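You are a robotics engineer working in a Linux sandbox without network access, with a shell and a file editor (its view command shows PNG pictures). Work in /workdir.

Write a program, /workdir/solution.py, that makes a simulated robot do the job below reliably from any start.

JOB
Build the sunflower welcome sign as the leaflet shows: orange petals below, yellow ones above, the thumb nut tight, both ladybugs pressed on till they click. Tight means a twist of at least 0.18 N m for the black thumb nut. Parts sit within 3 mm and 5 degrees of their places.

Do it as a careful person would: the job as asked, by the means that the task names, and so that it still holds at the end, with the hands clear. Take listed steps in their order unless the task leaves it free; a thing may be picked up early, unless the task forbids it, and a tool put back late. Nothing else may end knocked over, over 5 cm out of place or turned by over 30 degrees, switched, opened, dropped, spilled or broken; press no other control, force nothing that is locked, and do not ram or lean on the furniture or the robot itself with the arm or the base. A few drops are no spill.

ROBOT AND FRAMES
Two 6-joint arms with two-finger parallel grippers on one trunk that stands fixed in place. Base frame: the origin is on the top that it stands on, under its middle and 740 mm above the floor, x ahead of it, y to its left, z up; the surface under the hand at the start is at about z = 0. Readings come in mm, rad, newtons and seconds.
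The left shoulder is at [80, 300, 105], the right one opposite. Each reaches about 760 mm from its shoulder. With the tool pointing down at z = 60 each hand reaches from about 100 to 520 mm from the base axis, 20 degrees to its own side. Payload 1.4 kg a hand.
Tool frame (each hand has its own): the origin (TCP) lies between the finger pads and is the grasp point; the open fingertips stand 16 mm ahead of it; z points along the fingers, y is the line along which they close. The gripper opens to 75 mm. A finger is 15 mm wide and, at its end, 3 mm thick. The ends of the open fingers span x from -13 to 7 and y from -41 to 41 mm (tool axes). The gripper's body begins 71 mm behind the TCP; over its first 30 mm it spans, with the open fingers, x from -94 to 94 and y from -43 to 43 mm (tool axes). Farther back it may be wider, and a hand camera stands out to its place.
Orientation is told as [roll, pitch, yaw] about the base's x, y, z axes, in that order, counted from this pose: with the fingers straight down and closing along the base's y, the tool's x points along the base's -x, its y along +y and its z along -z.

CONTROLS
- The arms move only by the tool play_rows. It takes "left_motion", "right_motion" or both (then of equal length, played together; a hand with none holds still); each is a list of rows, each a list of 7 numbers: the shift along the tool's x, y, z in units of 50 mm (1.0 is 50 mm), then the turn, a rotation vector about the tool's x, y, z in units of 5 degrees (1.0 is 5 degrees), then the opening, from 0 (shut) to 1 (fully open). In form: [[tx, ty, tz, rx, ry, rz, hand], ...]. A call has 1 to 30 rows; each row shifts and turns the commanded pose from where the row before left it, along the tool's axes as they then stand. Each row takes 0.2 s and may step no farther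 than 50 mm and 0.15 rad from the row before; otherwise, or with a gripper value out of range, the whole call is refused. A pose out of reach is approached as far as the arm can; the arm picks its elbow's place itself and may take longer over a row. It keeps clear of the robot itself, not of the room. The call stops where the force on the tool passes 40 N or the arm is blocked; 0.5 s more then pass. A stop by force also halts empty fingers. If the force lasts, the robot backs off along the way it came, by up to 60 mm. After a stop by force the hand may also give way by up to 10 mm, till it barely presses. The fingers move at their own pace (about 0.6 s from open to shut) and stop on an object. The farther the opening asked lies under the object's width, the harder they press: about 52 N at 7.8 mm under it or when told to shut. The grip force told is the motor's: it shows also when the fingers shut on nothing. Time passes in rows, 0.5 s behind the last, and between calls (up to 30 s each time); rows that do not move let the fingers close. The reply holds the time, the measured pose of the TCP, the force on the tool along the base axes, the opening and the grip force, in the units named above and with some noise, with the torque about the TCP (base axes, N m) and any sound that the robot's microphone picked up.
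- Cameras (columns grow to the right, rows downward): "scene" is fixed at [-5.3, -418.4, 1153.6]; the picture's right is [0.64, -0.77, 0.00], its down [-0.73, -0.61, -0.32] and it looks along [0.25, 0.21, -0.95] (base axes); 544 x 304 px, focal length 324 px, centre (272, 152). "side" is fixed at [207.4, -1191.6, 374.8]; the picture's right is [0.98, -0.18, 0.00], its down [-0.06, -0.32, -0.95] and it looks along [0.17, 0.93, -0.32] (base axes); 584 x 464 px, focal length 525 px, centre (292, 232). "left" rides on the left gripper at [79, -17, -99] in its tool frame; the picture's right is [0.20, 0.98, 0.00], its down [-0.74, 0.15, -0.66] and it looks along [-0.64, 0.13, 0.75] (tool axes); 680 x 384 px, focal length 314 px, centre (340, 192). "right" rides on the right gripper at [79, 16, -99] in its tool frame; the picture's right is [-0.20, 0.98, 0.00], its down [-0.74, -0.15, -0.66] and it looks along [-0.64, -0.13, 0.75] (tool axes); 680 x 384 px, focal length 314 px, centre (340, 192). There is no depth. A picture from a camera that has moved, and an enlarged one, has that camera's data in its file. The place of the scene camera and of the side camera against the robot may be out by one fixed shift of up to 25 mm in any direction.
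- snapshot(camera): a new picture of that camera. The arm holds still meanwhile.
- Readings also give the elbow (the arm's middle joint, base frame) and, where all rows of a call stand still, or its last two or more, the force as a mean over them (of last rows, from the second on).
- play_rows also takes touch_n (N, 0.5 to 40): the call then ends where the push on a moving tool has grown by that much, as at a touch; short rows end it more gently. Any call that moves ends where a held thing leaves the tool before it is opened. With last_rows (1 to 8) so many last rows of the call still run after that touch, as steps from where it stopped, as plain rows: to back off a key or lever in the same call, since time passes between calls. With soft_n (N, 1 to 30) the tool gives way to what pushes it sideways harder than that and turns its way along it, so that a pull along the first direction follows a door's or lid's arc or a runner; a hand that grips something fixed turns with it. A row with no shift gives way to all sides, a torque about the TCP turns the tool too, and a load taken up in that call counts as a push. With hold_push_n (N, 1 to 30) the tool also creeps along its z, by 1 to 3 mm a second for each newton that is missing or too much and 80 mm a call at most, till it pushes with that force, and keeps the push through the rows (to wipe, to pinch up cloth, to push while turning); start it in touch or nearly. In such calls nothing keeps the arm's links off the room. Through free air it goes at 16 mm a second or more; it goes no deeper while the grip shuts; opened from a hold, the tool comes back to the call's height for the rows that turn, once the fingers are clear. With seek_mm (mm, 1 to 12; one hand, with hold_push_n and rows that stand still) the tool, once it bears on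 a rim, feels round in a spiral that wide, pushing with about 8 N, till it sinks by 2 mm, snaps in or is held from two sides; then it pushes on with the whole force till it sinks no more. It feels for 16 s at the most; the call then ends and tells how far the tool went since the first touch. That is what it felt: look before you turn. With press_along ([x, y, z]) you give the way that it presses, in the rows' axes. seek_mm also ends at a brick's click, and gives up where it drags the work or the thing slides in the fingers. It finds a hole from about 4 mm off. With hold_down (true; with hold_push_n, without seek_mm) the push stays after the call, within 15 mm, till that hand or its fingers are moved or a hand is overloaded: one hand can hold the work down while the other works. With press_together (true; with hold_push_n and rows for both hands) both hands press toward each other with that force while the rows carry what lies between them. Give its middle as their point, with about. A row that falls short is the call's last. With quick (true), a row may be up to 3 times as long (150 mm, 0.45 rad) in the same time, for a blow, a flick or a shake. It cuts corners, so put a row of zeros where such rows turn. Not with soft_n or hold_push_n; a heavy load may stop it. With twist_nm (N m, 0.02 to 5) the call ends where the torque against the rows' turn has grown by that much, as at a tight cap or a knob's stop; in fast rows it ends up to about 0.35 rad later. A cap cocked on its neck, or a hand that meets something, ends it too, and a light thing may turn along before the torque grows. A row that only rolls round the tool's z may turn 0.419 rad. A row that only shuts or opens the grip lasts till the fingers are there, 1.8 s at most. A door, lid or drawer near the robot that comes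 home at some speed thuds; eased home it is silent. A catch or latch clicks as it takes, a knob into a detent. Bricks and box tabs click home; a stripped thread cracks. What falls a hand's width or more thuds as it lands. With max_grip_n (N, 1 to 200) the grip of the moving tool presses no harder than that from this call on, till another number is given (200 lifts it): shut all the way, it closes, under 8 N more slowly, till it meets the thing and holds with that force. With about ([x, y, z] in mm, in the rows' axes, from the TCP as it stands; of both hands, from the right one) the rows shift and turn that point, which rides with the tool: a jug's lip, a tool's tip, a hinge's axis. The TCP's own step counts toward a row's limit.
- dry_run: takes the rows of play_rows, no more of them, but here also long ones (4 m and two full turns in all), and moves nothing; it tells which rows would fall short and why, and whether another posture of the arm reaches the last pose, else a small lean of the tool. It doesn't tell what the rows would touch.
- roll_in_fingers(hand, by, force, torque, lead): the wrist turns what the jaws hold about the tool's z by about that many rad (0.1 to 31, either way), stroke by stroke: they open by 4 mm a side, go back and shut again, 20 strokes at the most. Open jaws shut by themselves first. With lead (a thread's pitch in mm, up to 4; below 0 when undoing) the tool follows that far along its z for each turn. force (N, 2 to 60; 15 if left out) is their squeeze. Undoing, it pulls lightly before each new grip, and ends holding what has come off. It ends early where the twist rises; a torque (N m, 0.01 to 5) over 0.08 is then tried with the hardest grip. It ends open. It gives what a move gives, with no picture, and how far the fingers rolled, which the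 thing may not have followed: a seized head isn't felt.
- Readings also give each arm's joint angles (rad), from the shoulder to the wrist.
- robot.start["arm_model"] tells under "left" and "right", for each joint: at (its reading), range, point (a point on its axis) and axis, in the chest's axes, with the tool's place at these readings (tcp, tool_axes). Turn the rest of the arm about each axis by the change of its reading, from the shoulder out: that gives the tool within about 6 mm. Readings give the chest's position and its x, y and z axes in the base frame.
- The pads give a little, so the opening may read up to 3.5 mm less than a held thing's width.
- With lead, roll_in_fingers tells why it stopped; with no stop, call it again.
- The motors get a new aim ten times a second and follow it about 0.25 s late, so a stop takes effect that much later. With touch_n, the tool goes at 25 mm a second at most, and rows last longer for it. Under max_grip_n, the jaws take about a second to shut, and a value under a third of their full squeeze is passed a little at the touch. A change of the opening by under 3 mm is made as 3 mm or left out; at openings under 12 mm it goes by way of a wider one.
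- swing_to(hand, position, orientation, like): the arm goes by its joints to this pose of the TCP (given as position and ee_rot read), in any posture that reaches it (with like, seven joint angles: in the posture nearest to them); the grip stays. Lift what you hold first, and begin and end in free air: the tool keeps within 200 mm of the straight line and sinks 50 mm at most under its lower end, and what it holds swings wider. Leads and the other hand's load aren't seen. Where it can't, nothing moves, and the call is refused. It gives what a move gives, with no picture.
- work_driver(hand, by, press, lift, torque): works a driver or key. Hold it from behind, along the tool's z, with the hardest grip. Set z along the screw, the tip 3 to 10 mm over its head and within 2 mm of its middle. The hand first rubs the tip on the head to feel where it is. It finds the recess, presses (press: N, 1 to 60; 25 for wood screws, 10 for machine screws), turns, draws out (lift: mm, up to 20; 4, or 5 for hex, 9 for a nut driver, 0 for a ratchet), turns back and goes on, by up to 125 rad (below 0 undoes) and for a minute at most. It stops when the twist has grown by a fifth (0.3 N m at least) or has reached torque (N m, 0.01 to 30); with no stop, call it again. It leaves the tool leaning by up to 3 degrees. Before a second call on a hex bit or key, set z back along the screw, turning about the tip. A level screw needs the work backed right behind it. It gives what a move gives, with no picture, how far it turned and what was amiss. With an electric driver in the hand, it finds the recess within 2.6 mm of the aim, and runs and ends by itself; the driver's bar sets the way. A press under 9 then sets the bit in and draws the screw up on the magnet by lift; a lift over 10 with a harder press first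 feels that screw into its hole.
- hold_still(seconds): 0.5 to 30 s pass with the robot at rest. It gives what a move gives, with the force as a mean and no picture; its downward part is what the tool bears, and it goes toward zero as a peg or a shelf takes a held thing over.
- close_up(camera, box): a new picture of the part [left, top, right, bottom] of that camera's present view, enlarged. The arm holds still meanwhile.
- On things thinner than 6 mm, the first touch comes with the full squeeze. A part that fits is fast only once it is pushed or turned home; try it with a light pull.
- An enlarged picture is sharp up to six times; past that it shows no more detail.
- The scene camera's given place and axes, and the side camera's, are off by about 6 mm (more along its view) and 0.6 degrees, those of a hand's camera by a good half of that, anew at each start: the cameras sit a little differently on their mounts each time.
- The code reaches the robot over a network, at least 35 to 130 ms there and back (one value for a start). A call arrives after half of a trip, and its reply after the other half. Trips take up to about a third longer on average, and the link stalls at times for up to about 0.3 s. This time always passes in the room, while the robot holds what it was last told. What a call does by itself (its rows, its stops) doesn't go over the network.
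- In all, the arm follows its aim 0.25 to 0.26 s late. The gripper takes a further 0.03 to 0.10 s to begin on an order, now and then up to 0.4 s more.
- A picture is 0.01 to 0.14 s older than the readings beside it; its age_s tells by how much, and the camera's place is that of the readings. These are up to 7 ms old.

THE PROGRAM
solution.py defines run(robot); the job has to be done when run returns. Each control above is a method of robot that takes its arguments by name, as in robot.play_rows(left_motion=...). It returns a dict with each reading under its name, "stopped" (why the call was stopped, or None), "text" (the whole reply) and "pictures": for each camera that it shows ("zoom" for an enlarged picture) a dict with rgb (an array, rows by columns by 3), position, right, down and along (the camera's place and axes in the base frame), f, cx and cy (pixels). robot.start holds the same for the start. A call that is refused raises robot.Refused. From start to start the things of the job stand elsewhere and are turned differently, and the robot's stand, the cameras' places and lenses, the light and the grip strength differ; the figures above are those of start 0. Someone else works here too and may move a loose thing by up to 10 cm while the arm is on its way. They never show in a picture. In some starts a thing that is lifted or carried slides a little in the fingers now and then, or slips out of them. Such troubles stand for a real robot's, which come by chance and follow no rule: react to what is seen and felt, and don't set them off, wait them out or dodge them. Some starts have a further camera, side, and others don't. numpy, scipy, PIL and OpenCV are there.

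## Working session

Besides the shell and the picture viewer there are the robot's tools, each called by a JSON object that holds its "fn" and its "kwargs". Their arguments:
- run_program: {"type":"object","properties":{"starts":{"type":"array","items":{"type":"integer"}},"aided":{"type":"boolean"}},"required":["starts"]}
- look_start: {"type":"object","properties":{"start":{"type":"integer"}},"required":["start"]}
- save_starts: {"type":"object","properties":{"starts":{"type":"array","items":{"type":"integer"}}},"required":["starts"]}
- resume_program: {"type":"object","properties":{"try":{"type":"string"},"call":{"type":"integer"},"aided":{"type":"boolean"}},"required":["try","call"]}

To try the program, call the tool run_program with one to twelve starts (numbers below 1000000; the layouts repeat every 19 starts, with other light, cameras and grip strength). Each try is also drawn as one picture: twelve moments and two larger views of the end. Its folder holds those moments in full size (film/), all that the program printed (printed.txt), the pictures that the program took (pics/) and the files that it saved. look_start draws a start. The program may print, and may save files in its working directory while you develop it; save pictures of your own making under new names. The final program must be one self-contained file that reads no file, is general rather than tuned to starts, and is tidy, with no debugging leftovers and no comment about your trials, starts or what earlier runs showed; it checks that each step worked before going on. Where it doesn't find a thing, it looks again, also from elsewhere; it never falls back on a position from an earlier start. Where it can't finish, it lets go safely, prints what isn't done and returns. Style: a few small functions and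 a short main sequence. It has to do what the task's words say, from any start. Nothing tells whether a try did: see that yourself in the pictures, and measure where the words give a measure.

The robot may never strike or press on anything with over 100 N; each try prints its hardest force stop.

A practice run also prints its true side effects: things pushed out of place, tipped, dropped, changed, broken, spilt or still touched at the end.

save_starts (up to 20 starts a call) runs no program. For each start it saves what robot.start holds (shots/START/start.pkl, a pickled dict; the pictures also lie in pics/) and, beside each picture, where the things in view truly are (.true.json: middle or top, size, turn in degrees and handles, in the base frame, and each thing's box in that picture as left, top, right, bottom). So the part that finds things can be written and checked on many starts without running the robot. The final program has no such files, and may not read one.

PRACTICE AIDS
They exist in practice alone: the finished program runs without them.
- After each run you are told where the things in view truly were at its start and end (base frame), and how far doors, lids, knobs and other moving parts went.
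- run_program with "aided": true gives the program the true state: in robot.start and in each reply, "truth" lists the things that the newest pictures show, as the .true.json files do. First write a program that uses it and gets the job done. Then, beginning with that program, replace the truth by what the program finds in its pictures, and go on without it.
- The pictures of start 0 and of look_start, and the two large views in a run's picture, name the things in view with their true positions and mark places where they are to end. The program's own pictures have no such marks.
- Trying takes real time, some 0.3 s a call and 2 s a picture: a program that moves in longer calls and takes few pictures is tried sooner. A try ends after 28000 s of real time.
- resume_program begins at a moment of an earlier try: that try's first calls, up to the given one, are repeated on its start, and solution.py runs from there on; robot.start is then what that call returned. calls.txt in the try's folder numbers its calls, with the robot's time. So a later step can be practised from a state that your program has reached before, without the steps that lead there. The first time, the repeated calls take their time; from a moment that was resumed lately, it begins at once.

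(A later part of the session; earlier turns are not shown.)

```bash
cd /workdir; cat src/a_shapes.py; cat t49.py; cat ed.py
```

```text
"""Builds the sunflower welcome sign.

Lengths are in mm, angles in rad; a pose is a 4x4 matrix, in the base frame unless said otherwise.
The things are found by colour and then measured by laying their outlines on the edges in a hand
camera's picture. A held part and its place are measured in the same picture, so the errors of the
arm's readings drop out.
"""
from collections import namedtuple
from contextlib import suppress
from functools import partial

import cv2
import numpy as np
from numpy import pi
from numpy.linalg import inv, norm
from scipy.linalg import block_diag
from scipy.ndimage import gaussian_filter, gaussian_filter1d, map_coordinates
from scipy.spatial import ConvexHull
from scipy.spatial.transform import Rotation


class Setback(Exception):
    """A step went wrong and has to be tried afresh."""


# ---------------------------------------------------------------- poses (single or stacked)

def pose(x=0, y=0, z=0, rx=0, ry=0, rz=0):
    """The pose with this origin and this rotation vector."""
    v = np.stack(np.broadcast_arrays(x, y, z, rx, ry, rz), -1).astype(float)
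    T = np.zeros(v.shape[:-1] + (4, 4))
    turns = Rotation.from_rotvec(v[..., 3:].reshape(-1, 3))
    T[..., :3, :3] = turns.as_matrix().reshape(T[..., :3, :3].shape)
    T[..., :3, 3], T[..., 3, 3] = v[..., :3], 1
    return T


def frame(origin, axes):
    """The pose with this origin and these x, y and z axes."""
    return pose(*origin, *Rotation.from_matrix(np.transpose(axes)).as_rotvec())


def twist(T):
    """The origin and the rotation vector of a pose."""
    turns = Rotation.from_matrix(T[..., :3, :3].reshape(-1, 3, 3)).as_rotvec()
    return np.concatenate([T[..., :3, 3], turns.reshape(T[..., :3, 3].shape)], -1)


def carry(T, points):
    """Points given in the frame T, in the frame that T is given in."""
    return points @ T[..., :3, :3].swapaxes(-1, -2) + T[..., None, :3, 3]


def apart(A, B):
    """The distance and the angle between two poses."""
    step = twist(inv(A) @ B)
    return norm(step[..., :3], axis=-1), norm(step[..., 3:], axis=-1)


def laid_flat(T):
    """The pose on the table's top with the same place and heading."""
    return pose(*T[:2, 3], rz=np.arctan2(T[1, 0], T[0, 0]))


def grid(*axes):
    """All combinations of the values, one flat array for each list of values."""
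    return [values.ravel() for values in np.meshgrid(*axes, indexing='ij')]


# ---------------------------------------------------------------- shapes

class Solid:
    """A convex piece of a thing. Its edges are kept as samples of four vectors each:
    the point, the step to the next sample and the normals of the two faces."""

    def __init__(self, colour, corners):
        self.colour, self.corners = colour, np.array(corners, float)
        hull = ConvexHull(self.corners)
        self.planes = np.unique(hull.equations.round(4), axis=0)
        self.centre = self.corners.mean(0)
        self.radius = norm(self.corners - self.centre, axis=1).max()
        face, side = grid(np.arange(hull.nsimplex), range(3))
        faces = hull.equations[[face, hull.neighbors[face, side]], :3]
        a, b = (self.corners[hull.simplices[face, (side + k) % 3]] for k in (1, 2))
        length = norm(b - a, axis=1)
        crease = (face < hull.neighbors[face, side]) & (norm(faces[0] - faces[1], axis=1) > 1e-3)
        count = np.ceil(length / 2).astype(int) * crease * bool(colour)
        edge = np.repeat(np.arange(len(face)), count)
        along = (np.arange(len(edge)) - (count.cumsum() - count)[edge] + 0.5) / count[edge]
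        step = (b - a)[edge] / count[edge, None]
        self.edges = np.stack([a[edge] + (b - a)[edge] * along[:, None], step, *faces[:, edge]], 1)


def box(colour, x, y, z, at=pose()):
    return Solid(colour, carry(at, np.column_stack(grid(x, y, z))))


def lathe(colour, profile, sides=12, at=pose()):
    """A turned piece; the profile lists (radius, height)."""
    angles = np.arange(sides) * 2 * pi / sides
    corners = [(r * np.cos(a), r * np.sin(a), z) for r, z in profile for a in angles]
    return Solid(colour, carry(at, np.array(corners)))


def blade(colour, length, width):
    """A petal or a leaf, its tip towards +x."""
    stations = np.array([0, .06, .12, .2, .3, .4, .5, .6, .7, .8, .9, 1]) - 0.5
    shares = np.array([.324, .497, .641, .799, .936, 1, .989, .904, .753, .551, .311, .053])
    return Solid(colour, [(s * (length - 2 * bevel), sign * (w - bevel), z)
                          for bevel, z in ((0.9, 0), (0, 0.9), (0, 10.7), (0.3, 11))
                          for s, w in zip(stations, shares * width / 2) for sign in (1, -1)])


def peg(at):
    return lathe('wood', [(3, 0), (3, 8.2), (2.3, 9.5)], at=at)


def fingers(width):
    """Both fingers in the tool's frame; a section is (z, far x, inner y, outer y)."""
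    sections = [(15.6, -4, -0.2, 2.8), (-10.7, -28.2, 0.7, 7.4), (-35, -50.6, 2.4, 17.6)]
    return [Solid('black', [(x, sign * (width / 2 + y), z) for z, far, inner, outer in pair
                            for x, y in ((7, inner), (7, outer), (far, inner), (far, inner + 2))])
            for sign in (1, -1) for pair in (sections[:2], sections[1:])]


def gripper_body(width):
    """What lies behind the fingers, in the tool's frame."""
    roots = [box(None, (-98, 8), (sign * width / 2, sign * (width / 2 + 33)), (-70, -33))
             for sign in (1, -1)]
    return roots + [box(None, (-94, 12), (-45, 45), (-85, -60))]


SIXTHS = pose(rz=np.arange(6) * pi / 3)
FLOWER = pose(x=-56)
POST = FLOWER @ pose(rz=pi / 6)
TALL_PEGS = [pose(109.86, sign * 69.73, rz=sign * pi / 10) for sign in (1, -1)]

# turns: the headings in which a kind looks different. grip: its width between the fingers, and
# x and z of the fingertips on it. entry: how far it goes down over its pegs.
Kind = namedtuple('Kind', 'name colour solids turns grip entry', defaults=(None, None, None))
ALL_ROUND = np.arange(72) * pi / 36

BOARD = Kind('board', 'blue', [
    Solid('blue', [(sx * (166 + r * np.cos(a)), sy * (103.5 + r * np.sin(a)), z)
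                   for r, z in ((12.8, 0), (14, 1.2), (14, 14.8), (12.8, 16))
                   for a in np.linspace(0, pi / 2, 7) for sx in (1, -1) for sy in (1, -1)]),
    lathe('wood', [(9.3, 16), (9.3, 64.5), (8.5, 66)], 6, POST),
    lathe(None, [(3, 66), (3, 78)], at=POST),
    *[peg(FLOWER @ sixth @ pose(r, 0, 16)) for sixth in SIXTHS for r in (34, 51)],
    *[piece for at in TALL_PEGS for piece in (
        peg(at @ pose(-28, 0, 16)), lathe('wood', [(4.55, 16), (4.55, 27)], at=at),
        lathe('wood', [(3.1, 27), (3.1, 34), (2.1, 35.6)], at=at))]], ALL_ROUND[:36])
ORANGE = Kind('orange petal', 'orange', [blade('orange', 91.55, 44.9)], ALL_ROUND, (45, -5, 2), 9.5)
YELLOW = Kind('yellow petal', 'yellow', [blade('yellow', 81.95, 45.1)], ALL_ROUND, (45, -4.5, 2), 9.5)
LEAF = Kind('leaf', 'green', [blade('green', 87.7, 46.7)], ALL_ROUND, (46.5, -5, 2), 19.6)
STAR = Kind('star plate', 'wood', [
    lathe('wood', [(30.6, 0), (30.6, 6)], 32), lathe(None, [(17.6, 6), (17.6, 17)], 24),
    *[box('wood', (20, 69.8), (-6.8, 6.8), (0, 6), sixth) for sixth in SIXTHS],
    *[peg(sixth @ pose(r, 0, 6)) for sixth in SIXTHS for r in (34, 51)]],
    ALL_ROUND[:12], (35, 0, 8), 51)
DISC = Kind('seed disc', 'brown', [
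    lathe('brown', [(55.5, 0), (56, 0.5), (56, 9.5), (54.5, 11)], 48),
    lathe(None, [(24, 11), (24, 22)], 24)], [0], (48, 0, 13), 34)
NUT = Kind('thumb nut', 'jet', [
    lathe('jet', [(14.6, 0), (16, 1.4), (16, 12.6), (14.6, 14)], 24)], [0], (32, 0, 3), 5.5)
BUG = Kind('ladybug', 'red', [lathe('red', [(10.8, 0)] + [(11.55, 0.8)] + [
    (11.55 * np.cos(a), 9.2 + 8.9 * np.sin(a)) for a in np.linspace(0, 1.45, 6)], 24)],
    [0], (23, 0, 2), 8.1)
BLADES, SMALL = (ORANGE, YELLOW, LEAF), (NUT, BUG)
PARTS = (DISC, STAR, ORANGE, YELLOW, LEAF, BUG, NUT)
# The leaflet's frame lies under the middle of its lower edge, x pointing to its back.
SHEET = pose(ry=0.58)
LEAFLET = Kind('leaflet', None, [
    Solid(None, [(x, y, z) for x, z in ((0, 0), (170, 260), (200, 0)) for y in (-215, 215)]),
    box(None, (190, 300), (-900, 900), (0, 600))], None)
TRUNK = Kind('trunk', None, [
    lathe(None, [(56, 0), (53, 135)]), lathe(None, [(35, 100), (35, 500)], at=pose(ry=-0.3)),
    *[piece for y in (300, -300) for piece in (
        box(None, (22, 98), (y - 102, y + 102), (0, 6)), lathe(None, [(52, 0), (52, 130)], at=pose(60, y)))]],
    None)
PARKED_ARM = Kind('parked arm', None, [lathe(None, [(68, 0), (68, 140), (50, 330)])], None)
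CLUTTER = Kind('whatever may lie on the table', None, [box(None, (-100, 900), (-1000, 700), (0, 22))], None)


class Thing:
    def __init__(self, kind, T):
        self.kind, self.T = kind, T
        self.support = 0    # the share of its outline that was found in the last picture
        self.edges = 0      # the length of that outline in pixels
        self.riders = []    # the parts that sit on it
        self.goal = T       # where it was last to be put
        self.tries = 0      # how often that was tried in the present grip
        self.clicked = False


def symmetries(kind):
    """The turns that leave the look of a kind unchanged."""
    return pose(rz=ALL_ROUND[::len(kind.turns)])


def footprint(kind):
    """Points all over the underside of a part."""
    corners = np.vstack([solid.corners for solid in kind.solids]) * [1, 1, 0]
    points = np.vstack([corners * share for share in (1, 0.75, 0.5, 0.25, 0)])
    return points[np.unique(points // 9, axis=0, return_index=True)[1]]


def nearby(things, distance, colour=None):
    """The faces of each solid of the things, with the rays or points that come close to it.
    distance(centre) tells how far each ray or point lies from that centre."""
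    for thing in things:
        for solid in thing.kind.solids:
            if colour in (None, solid.colour):
                close = np.flatnonzero(distance(carry(thing.T, solid.centre[None])[0]) < solid.radius)
                if len(close):
                    yield solid.planes @ inv(thing.T), close


def hidden(points, eye, things, colour=None):
    """Whether each point is hidden from the eye by the things, or by their pieces of one colour."""
    rays = (eye - points) / norm(eye - points, axis=1)[:, None]
    result = np.zeros(len(points), bool)

    def distance(centre):
        return np.sqrt(np.abs((eye - centre) @ (eye - centre) - (rays @ (eye - centre)) ** 2))

    for planes, close in nearby(things, distance, colour):
        height = points[close] @ planes[:, :3].T + planes[:, 3] + 0.25
        climb = (eye - points[close]) @ planes[:, :3].T + 1e-9
        enter = np.where(climb < 0, -height / climb, 0).max(1)
        result[close] |= enter < np.where(climb > 0, -height / climb, 1).min(1)
    return result


def clearance(points, things, enough):
    """How far each point lies from the things, as far as that is under enough."""
    flat, enough = points.reshape(-1, 3), np.broadcast_to(enough, points.shape[:-1]).ravel()
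    result, square = enough.astype(float), (flat ** 2).sum(1)

    def distance(centre):
        return np.sqrt(np.abs(square - flat @ (2 * centre) + centre @ centre)) - enough

    for planes, close in nearby(things, distance):
        gap = (flat[close] @ planes[:, :3].T + planes[:, 3]).max(1)
        result[close] = np.minimum(result[close], gap)
    return result.reshape(points.shape[:-1])
import sys; from ds import *
g=world('solution.py'); globals().update({k:v for k,v in g.items() if k not in('load','ck','pictures','run','G','print')})
for run in sorted(glob.glob(f'runs/{sys.argv[1]}_*')):
    out=[]; last=-1
    for c in cks(run):
        b=ck(g,f'{run}/ck{c}.pkl'); s=b.seated(STAR)
        if s and len(b.placed)!=last:
            last=len(b.placed); t=inv(b.board.T@POST)@s[0].T
            out.append(f'{(np.degrees(np.arctan2(t[1,0],t[0,0]))+30)%60-30:+.1f}')
    print(run[5:],' '.join(out))
def sub(f,a,b):
    s=open(f).read(); assert s.count(a)==1,(f,a,s.count(a)); open(f,'w').write(s.replace(a,b))
def between(f,a,b,new):
    s=open(f).read(); i=s.index(a); j=s.index(b,i) if b else len(s); open(f,'w').write(s[:i]+new+s[j:])
A,B,C,D,E_,F=[f'src/{n}.py' for n in 'a_shapes b_vision c_arm d_bench e_job f_do'.split()]
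```

```bash
cd /workdir; cat src/b_vision.py; ls runs | tail -30
```

```text
# ---------------------------------------------------------------- pictures

FLAT = (12, 12, 0.1, 0.002, 0.002, 0.25)     # the spread of a part's pose: on the table,
ROUGH = (12, 12, 2.5, 0.002, 0.002, 0.25)    # the same while the camera's height is in doubt,
ANYHOW = (8, 8, 8, 0.2, 0.2, 0.25)           # and wherever it may have fallen
CELL = 2                                     # mm in one cell of the table's map
CORNER = np.array([-80, -980])               # x and y of its first cell
CELLS = np.dstack([*(CORNER[:, None, None] + CELL * np.indices((450, 800))), np.zeros((450, 800))])
# Shares of red, green and blue, how far gloss may pale them, the range of brightness, and the
# colours that this one is easily taken for.
COLOURS = {'blue': ((.34, .54, 1), .15, (.13, 2), ['grey']),
           'green': ((.39, 1, .28), .15, (.11, 2), ['grey']),
           'red': ((1, .17, .15), .15, (.16, 2), ['orange']),
           'orange': ((1, .45, .07), .28, (.3, 2), ['yellow', 'wood', 'red']),
           'yellow': ((1, .81, .08), .3, (.28, 2), ['orange', 'wood']),
           'wood': ((1, .79, .52), 0, (.25, 2), ['grey', 'yellow', 'orange']),
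           'brown': ((1, .56, .37), 0, (.08, .36), ['grey']),
           'black': ((1, .95, .9), 0, (.01, .17), ['grey']),
           'jet': ((1, .95, .9), 0, (.01, .17), ['grey']),
           'grey': ((1, 1, .99), 0, (.3, 2), ['black'])}


def table_colour(rgb):
    """The colour cast of a picture, taken from its pale pixels."""
    pixels = rgb[::4, ::4].reshape(-1, 3).astype(float)
    low, high = pixels.min(1), pixels.max(1)
    pale = pixels[(low > high / 2) & (high > 75) & (high < 245)]
    return np.median(pale / pale[:, 1:2], 0)


def unlikeness(rgb, cast):
    """For each colour, how far each pixel is from it."""
    shares = cv2.GaussianBlur(rgb, (0, 0), 0.6) / np.float32(255 * cast) + 0.04
    light, result = shares.max(2), {}
    shares /= light[..., None]
    for name, (shade, gloss, brightness, _) in COLOURS.items():
        result[name], to_white = np.abs(np.log(light / light.clip(*brightness))) / 2, 1 - np.float32(shade)
        for row in range(0, len(rgb), 100):
            off = shares[row:row + 100] - np.float32(shade)
            off -= (off @ to_white / (to_white @ to_white)).clip(0, gloss)[..., None] * to_white
            result[name][row:row + 100] += norm(off, axis=2)
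    return result


def sharp_scene(robot, zoom=3):
    """The scene camera's picture, put together from enlarged parts."""
    whole = robot.start['pictures']['scene']
    size = np.array(whole['rgb'].shape[1::-1])
    sharp = dict(whole, **{key: zoom * whole[key] for key in ('f', 'cx', 'cy')})
    sharp['rgb'] = cv2.resize(whole['rgb'], None, fx=zoom, fy=zoom)
    for corner in np.column_stack(grid(range(zoom), range(zoom))):
        box = np.clip([size * corner // zoom - 2, size * (corner + 1) // zoom + 2], 0, size)
        part = robot.close_up(camera='scene', box=box.ravel().tolist())['pictures']['zoom']
        scale = sharp['f'] / part['f']
        shift = [sharp[key] - 0.5 - scale * (part[key] - 0.5) for key in ('cx', 'cy')]
        cv2.warpAffine(part['rgb'], np.c_[scale * np.eye(2), shift], (zoom * size).tolist(), sharp['rgb'],
                       borderMode=cv2.BORDER_TRANSPARENT)
    return sharp


def nominal_camera(picture):
    return frame(picture['position'], [picture['right'], picture['down'], picture['along']])


class View:
    """A picture, with the pose of its camera and the things that block its sight."""

    def __init__(self, picture, camera, cast):
        self.rgb, self.T = picture['rgb'].astype(np.float32), camera
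        self.linear = (self.rgb / 255) ** 2.2       # blurred edges keep their place only in linear light
        self.f, self.middle = picture['f'], np.array([picture['cx'], picture['cy']]) - 0.5
        self.size = np.array(self.rgb.shape[1::-1])
        self.unlike, self.blockers = unlikeness(self.rgb, cast), []

    def project(self, points):
        local = carry(inv(self.T), points)
        return self.f * local[..., :2] / np.maximum(local[..., 2:], 1) + self.middle

    def mask(self, colour):
        rivals = np.min([self.unlike[rival] for rival in COLOURS[colour][3]], 0)
        return np.uint8(self.unlike[colour] < rivals.clip(0, 0.33))

    def shows(self, pixels):
        return ((pixels > 3) & (pixels < self.size - 4)).all(-1)

    def sample(self, image, pixels):
        pixels = np.clip(pixels, -1, self.size).astype(np.float32)
        return cv2.remap(image, pixels, None, cv2.INTER_LINEAR, borderMode=cv2.BORDER_REPLICATE)

    def open_cells(self, known):
        """The cells of the table's map that the picture shows, and not at a grazing angle."""
        eye = self.T[:3, 3]
        cells = CELLS[::2, ::2].reshape(-1, 3)
        shown = self.shows(self.project(cells)) & (norm(cells - eye, axis=1) < 200 + 1.7 * eye[2])
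        shown[shown] = ~hidden(cells[shown], eye, self.blockers + known)
        shown = cv2.erode(shown.reshape(225, 400).astype(np.uint8), np.ones((3, 3)))
        return shown.repeat(2, 0).repeat(2, 1) > 0

    def shadow(self, kind, T):
        """For each solid, the outline of the cells that it hides."""
        eye = self.T[:3, 3]
        for solid in kind.solids:
            if solid.colour == kind.colour:
                rays = carry(T, solid.corners) - eye
                cells = (eye[:2] - rays[:, :2] * eye[2] / rays[:, 2:] - CORNER) / CELL
                yield cv2.convexHull(np.int32(cells[:, ::-1] * 16))[:, 0]


def paint(outlines):
    """Outlines (in sixteenths of a cell) as a small mask, and the cell of its corner."""
    outlines = list(outlines)
    corner = np.vstack(outlines).min(0) // 16
    mask = np.zeros((np.vstack(outlines).max(0) // 16 - corner + 2)[::-1], np.float32)
    for outline in outlines:
        cv2.fillConvexPoly(mask, outline - 16 * corner, 1, shift=4)
    return mask, corner[::-1]


def window(image, corner, size):
    """A piece of the table's map, with zeros beyond its border."""
    shift = np.float32([[1, 0, -corner[1]], [0, 1, -corner[0]]])
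    return cv2.warpAffine(image, shift, tuple(int(n) for n in size[::-1]), flags=cv2.INTER_NEAREST)


def best_match(view, kind, votes, cell, height):
    """The pose near this cell at which the kind covers the most votes, and their share."""
    eye = view.T[:3, 3]
    top = max(solid.centre[2] for solid in kind.solids if solid.colour == kind.colour) + height
    place = eye[:2] + (CORNER + CELL * cell - eye[:2]) * (1 - top / eye[2])
    reach, best = int(kind.solids[0].radius * 0.7 / CELL) + 2, (0, None)
    for turn in kind.turns:
        mask, corner = paint(view.shadow(kind, pose(*place, height, rz=turn)))
        area = window(votes, corner - reach, np.array(mask.shape) + 2 * reach)
        _, share, _, at = cv2.minMaxLoc(cv2.matchTemplate(area, mask, cv2.TM_CCORR) / mask.sum())
        if share > best[0]:
            shift = (np.array(at[::-1]) - reach) * CELL * (1 - top / eye[2])
            best = share, pose(*(place + shift), height, rz=turn)
    return best


def find(view, kind, shown, height=0, least=0.4):
    """The things of a kind that lie flat in the shown cells, roughly; their cells are struck off."""
    own = view.sample(view.mask(kind.colour), view.project(CELLS))
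    own = cv2.morphologyEx(own, cv2.MORPH_CLOSE, np.ones((4, 4))) * shown
    count, _, stats, middles = cv2.connectedComponentsWithStats(own)
    found, smallest = [], least * kind.solids[0].radius ** 2 / CELL ** 2
    for blob in 1 + np.argsort(-stats[1:, cv2.CC_STAT_AREA])[:16]:
        for _ in range(3 if stats[blob, cv2.CC_STAT_AREA] > smallest else 0):
            votes = np.float32(2.0 * own - 1) * shown
            share, T = best_match(view, kind, votes, middles[blob, ::-1], height)
            if share < least:
                break
            found.append(Thing(kind, T))
            found[-1].support = share
            for outline in view.shadow(kind, T):
                cv2.fillConvexPoly(shown.view(np.uint8), outline, 0, shift=4)
    return found


def share_shown(thing, shown):
    """The share of a part's footprint that lies in the shown cells."""
    cells = (carry(thing.T, footprint(thing.kind))[:, :2] - CORNER) // CELL
    return shown[tuple(np.clip(cells, 0, np.array(shown.shape) - 1).astype(int).T)].mean()


def both_ways(kind, poses):
    """The poses and, for a blade, the same with its tip to the other side."""
    return [T @ turn for turn in [pose(), pose(x=-10, rz=pi)][:1 + (kind in BLADES)] for T in poses]


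def best_fit(views, kind, poses, known, spread, reaches):
    """Fits a thing of the kind from each of the poses; gives the one that the pictures bear out best."""
    trials = [Thing(kind, T) for T in poses]
    for trial in trials:
        fit(views, [trial], known, [slack_of(trial, spread)], reaches)
    return max(trials, key=lambda trial: trial.support * trial.edges ** 0.2)


def find_parts(view, shown, known, expected):
    """All parts in the shown cells: those that stand out by colour, and those expected there."""
    left, eye = shown.copy(), view.T[:3, 3]
    found = [thing for kind in PARTS for thing in find(view, kind, left)]
    found += [Thing(thing.kind, thing.T) for thing in expected if share_shown(thing, shown) > 0.5
              and not any(t.kind is thing.kind and apart(thing.T, t.T)[0] < 25 for t in found)]
    for thing in found:
        reach = np.clip(8 * view.f / apart(view.T, thing.T)[0], 5, 16)
        T = best_fit([view], thing.kind, both_ways(thing.kind, [thing.T]), known, ROUGH, (reach, 5, 2)).T
        thing.T = pose(*(eye + (T[:3, 3] - eye) * eye[2] / (eye[2] - T[2, 3])), rz=twist(T)[5])
    return found


def colour_votes(view, colour, known, points):
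    """For each point 1 where the picture shows the colour and no known thing explains that,
    -1 where it shows another colour, and else 0."""
    eye, pixels = view.T[:3, 3], view.project(points)
    column, row = np.clip(pixels.round(), 0, view.size - 1).astype(int).T
    explained = hidden(eye + 3 * (points - eye), eye, known, colour)
    in_sight = view.shows(pixels) & ~hidden(points, eye, view.blockers + known)
    return in_sight * np.where(view.mask(colour)[row, column], ~explained, -1)


def find_stray(views, part, known, dice):
    """The best guess for a part that lies anyhow within a hand's width of its last known pose."""
    size, low = (66, 66, 26), np.r_[part.T[:2, 3] - 130, 0]
    points = low + 4 * np.indices(size).reshape(3, -1).T
    votes = sum(colour_votes(view, part.kind.colour, known, points) for view in views).reshape(size).astype(float)
    top = part.kind.solids[0].corners[:, 2].max()
    body = np.vstack([footprint(part.kind) + [0, 0, share * top] for share in (-0.3, 0.2)])
    centre, guesses = points[gaussian_filter(votes, 2).argmax()], []
    for toppled, lean in ((0, 0), (0, 0.15), (0, 0.45), (pi / 2, 0.1)):
        poses = pose(*centre, rz=ALL_ROUND) @ pose(rx=toppled)
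        for scatter in (1, 0.6, 0.3, 0.15):
            steps = dice.normal(0, scatter, (2000, 6)) * [12, 12, 8, lean, lean, 0.3]
            poses = poses[dice.integers(len(poses), size=2000)] @ pose(*steps.T)
            score = map_coordinates(votes, ((carry(poses, body) - low) / 4).T, order=1).mean(0)
            poses = poses[np.argsort(-score * (poses[:, 2, 2] > -0.2))[:40]]
        guesses.append(poses[0] @ pose(z=-top / 2))
    guesses = [part.T, part.goal] + both_ways(part.kind, guesses)
    return best_fit(views, part.kind, guesses, known, ANYHOW, (14, 8, 4, 2))


def find_leaflet(view):
    """The pose at which the leaflet's lower rim is brightest against its surroundings, or None."""
    along, up = np.linspace(-205, 205, 15), np.linspace(15, 130, 7)
    light = np.log(view.rgb.min(2) + 20)
    x, y = grid(np.arange(420, 800, 5), np.arange(-550, 250, 7))

    def rim(poses, inset):
        points = [(0, y, inset) for y in along] + [(0, s * (215 - inset), z) for s in (1, -1) for z in up]
        pixels = view.project(carry(poses @ SHEET, np.array(points)))
        pixels = np.clip(pixels.round().astype(int), 0, view.size - 1)
        return light[pixels[..., 1], pixels[..., 0]]

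    least, best = 0.15, None
    for turn in np.arange(-0.3, 0.31, 0.03):
        poses = pose(x, y, rz=turn)
        contrast = np.clip(rim(poses, 7) - rim(poses, -7), -0.3, 0.3).mean(1)
        if contrast.max() > least:
            least, best = contrast.max(), poses[contrast.argmax()]
    return best


class Slack:
    """A freedom to move about a centre that some things share, and how far it is likely used."""

    def __init__(self, centre, spread, things):
        self.centre, self.things, self.used = centre, things, np.zeros(6)
        self.covariance = np.diag(np.square(spread))

    def move(self, step):
        self.used += step
        motion = self.centre @ pose(*step) @ inv(self.centre)
        for thing in self.things:
            thing.T = motion @ thing.T


def slack_of(thing, spread, riders=()):
    """A thing's own slack; a round thing does not show its turn."""
    return Slack(thing.T, (*spread[:5], spread[5] if len(thing.kind.turns) > 1 else 1e-5), [thing, *riders])


def outline(view, thing, scene):
    """The thing's outline as far as it shows against other colours: for each sample the point in
    the thing's frame, the pixel, the outward normal there, the length in pixels and the colour."""
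    solids, eye = thing.kind.solids, view.T[:3, 3]
    edges = np.concatenate([solid.edges for solid in solids])
    colours = np.concatenate([np.full(len(solid.edges), solid.colour) for solid in solids])
    sight = (inv(thing.T) @ view.T)[:3, 3] - edges[:, 0]
    keep = (edges[:, 2:] @ sight[..., None]).prod((1, 2)) < 0
    keep[keep] = view.shows(view.project(carry(thing.T, edges[keep, 0])))
    keep[keep] = ~hidden(carry(thing.T, edges[keep, 0]), eye, scene)
    point, step, left, right = edges[keep].swapaxes(0, 1)
    pixel, ahead, out = view.project(carry(thing.T, np.array(
        [point, point + step / 10, point + (left + right) / 10])))
    normal = (ahead - pixel)[:, ::-1] * [10, -10]
    length = norm(normal, axis=1) + 1e-9
    normal *= (np.sign((normal * (out - pixel)).sum(1)) / length)[:, None]
    beside = np.c_[(pixel + 2.5 * normal - view.middle) / view.f, np.ones(len(pixel))]
    colours, shows = colours[keep], np.ones(len(pixel), bool)
    for colour in set(colours):
        shows[colours == colour] = ~hidden(carry(view.T, 2000 * beside[colours == colour]), eye, scene, colour)
    return point[shows], pixel[shows], normal[shows], length[shows], colours[shows]


def edge_offsets(view, pixel, normal, colours, reach):
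    """How far out along each normal the colour ends, in pixels; nan where it does not."""
    steps = np.arange(-reach - 3, reach + 3.1, 0.5)
    lines = pixel[:, None] + normal[:, None] * steps[:, None]
    slope, seen = (norm(gaussian_filter1d(view.sample(image, lines), 1.5, axis=1, order=1), axis=2)
                   for image in (view.linear, view.rgb))
    unlike = np.zeros(slope.shape)
    for colour in set(colours):
        unlike[colours == colour] = view.sample(view.unlike[colour], lines[colours == colour])
    inside = np.roll(unlike, 4, 1)
    change = np.roll(unlike, -4, 1) - inside
    dark = (colours == 'jet') | (colours == 'red')      # only a sharp step tells these from their shadows
    if dark.any():
        light = np.log(view.sample(view.rgb, lines[dark]) + 30)
        sharp, soft = (gaussian_filter1d(light, width, axis=1, order=1) for width in (1.5, 4))
        slope[dark] = norm(sharp, axis=2)
        change[dark] = 3.5 * (slope[dark] - norm(soft, axis=2)) * ((change[dark] > 0.08) | (sharp.sum(2) > 0))
        inside[dark] = np.minimum(inside[dark], np.roll(view.sample(view.unlike['jet'], lines[dark]), 4, 1))
    peak = (slope >= np.roll(slope, 1, 1)) & (slope >= np.roll(slope, -1, 1)) & (np.abs(steps) <= reach)
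    score = peak * (seen > 1.2) * (change - 0.08).clip(0, 0.4) * (0.6 - inside).clip(0, 0.3)
    score *= np.sqrt(seen) / (1 + (steps / reach) ** 2)
    rows, best = np.arange(len(pixel)), np.clip(score.argmax(1), 1, len(steps) - 2)
    a, b, c = (slope[rows, best + k] for k in (-1, 0, 1))
    offset = steps[best] + 0.25 * (a - c) / (a - 2 * b + c - 1e-9)
    return np.where(score[rows, best] > 0, offset, np.nan)


def fit(views, things, known, slacks, reaches, shared=0):
    """Uses the slacks to lay the things' outlines on the pictures' edges, which are sought within
    each of the reaches (pixels) in turn. shared adds to the covariance of the first two slacks.
    Gives the covariance that is left."""
    covariance = block_diag(*[slack.covariance for slack in slacks])
    covariance[:12, :12] += shared
    for reach in reaches:
        matches = []
        for thing in things:
            thing.edges = met = 0
            for view in views:
                point, pixel, normal, length, colours = outline(view, thing, things + known + view.blockers)
                if len(point):
                    offset = edge_offsets(view, pixel, normal, colours, reach + (thing.kind in SMALL))
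                    if thing.kind in SMALL and not np.isnan(offset).all():      # blur makes them seem to swell or shrink
                        offset -= np.clip(np.nanmedian(offset), -1.2, 1.2)
                    ok, target = ~np.isnan(offset), (pixel * normal).sum(1) + offset
                    matches.append((view, thing, point[ok], normal[ok], target[ok], length[ok]))
                    close = np.abs(offset) < np.where(colours == 'jet', 1.7, 1.2)       # the nut is knurled
                    thing.edges, met = thing.edges + length.sum(), met + length[close].sum()
            thing.support = met / max(thing.edges, 1)
        for tolerance in (reach / 2, reach / 3, reach / 4):
            left = adjust(matches, slacks, inv(covariance), tolerance)
    return left


def adjust(matches, slacks, stiffness, tolerance):
    """One robust least-squares step of the slacks; gives their covariance."""
    A, b = stiffness, stiffness @ np.concatenate([slack.used for slack in slacks])
    for view, thing, point, normal, target, length in matches:
        points = carry(thing.T, point)
        miss, *moved = (view.project(points + 0.01 * np.eye(4, 3, -1)[:, None]) * normal).sum(2) - target
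        slope = (np.array(moved) - miss).T / 0.01
        J = np.zeros((len(miss), len(slacks), 6))
        for k, slack in enumerate(slacks):
            sense = (thing in slack.things) - (view in slack.things)
            if sense:
                lever, local = carry(inv(slack.centre), points), slope @ slack.centre[:3, :3]
                J[:, k] = sense * np.hstack([local, np.cross(lever, local)])
        J = J.reshape(len(miss), len(b))
        weight = np.minimum(length, 4) / (2 + 2 * tolerance ** 2) / (1 + (miss / tolerance) ** 2) ** 2
        A, b = A + J.T @ (J * weight[:, None]), b + J.T @ (miss * weight)
    for slack, step in zip(slacks, -np.linalg.solve(A, b).reshape(-1, 6)):
        slack.move(step)
    return inv(A)
030_start5
030_start6
030_start7
030_start8
030_start9
031_start39
031_start42
031_start45
031_start46
031_start49
031_start50
031_start51
031_start52
031_start53
031_start54
031_start55
031_start56
032_start52
033_start57
033_start58
033_start59
033_start60
033_start62
033_start63
033_start66
033_start67
033_start68
033_start71
033_start72
033_start74
```

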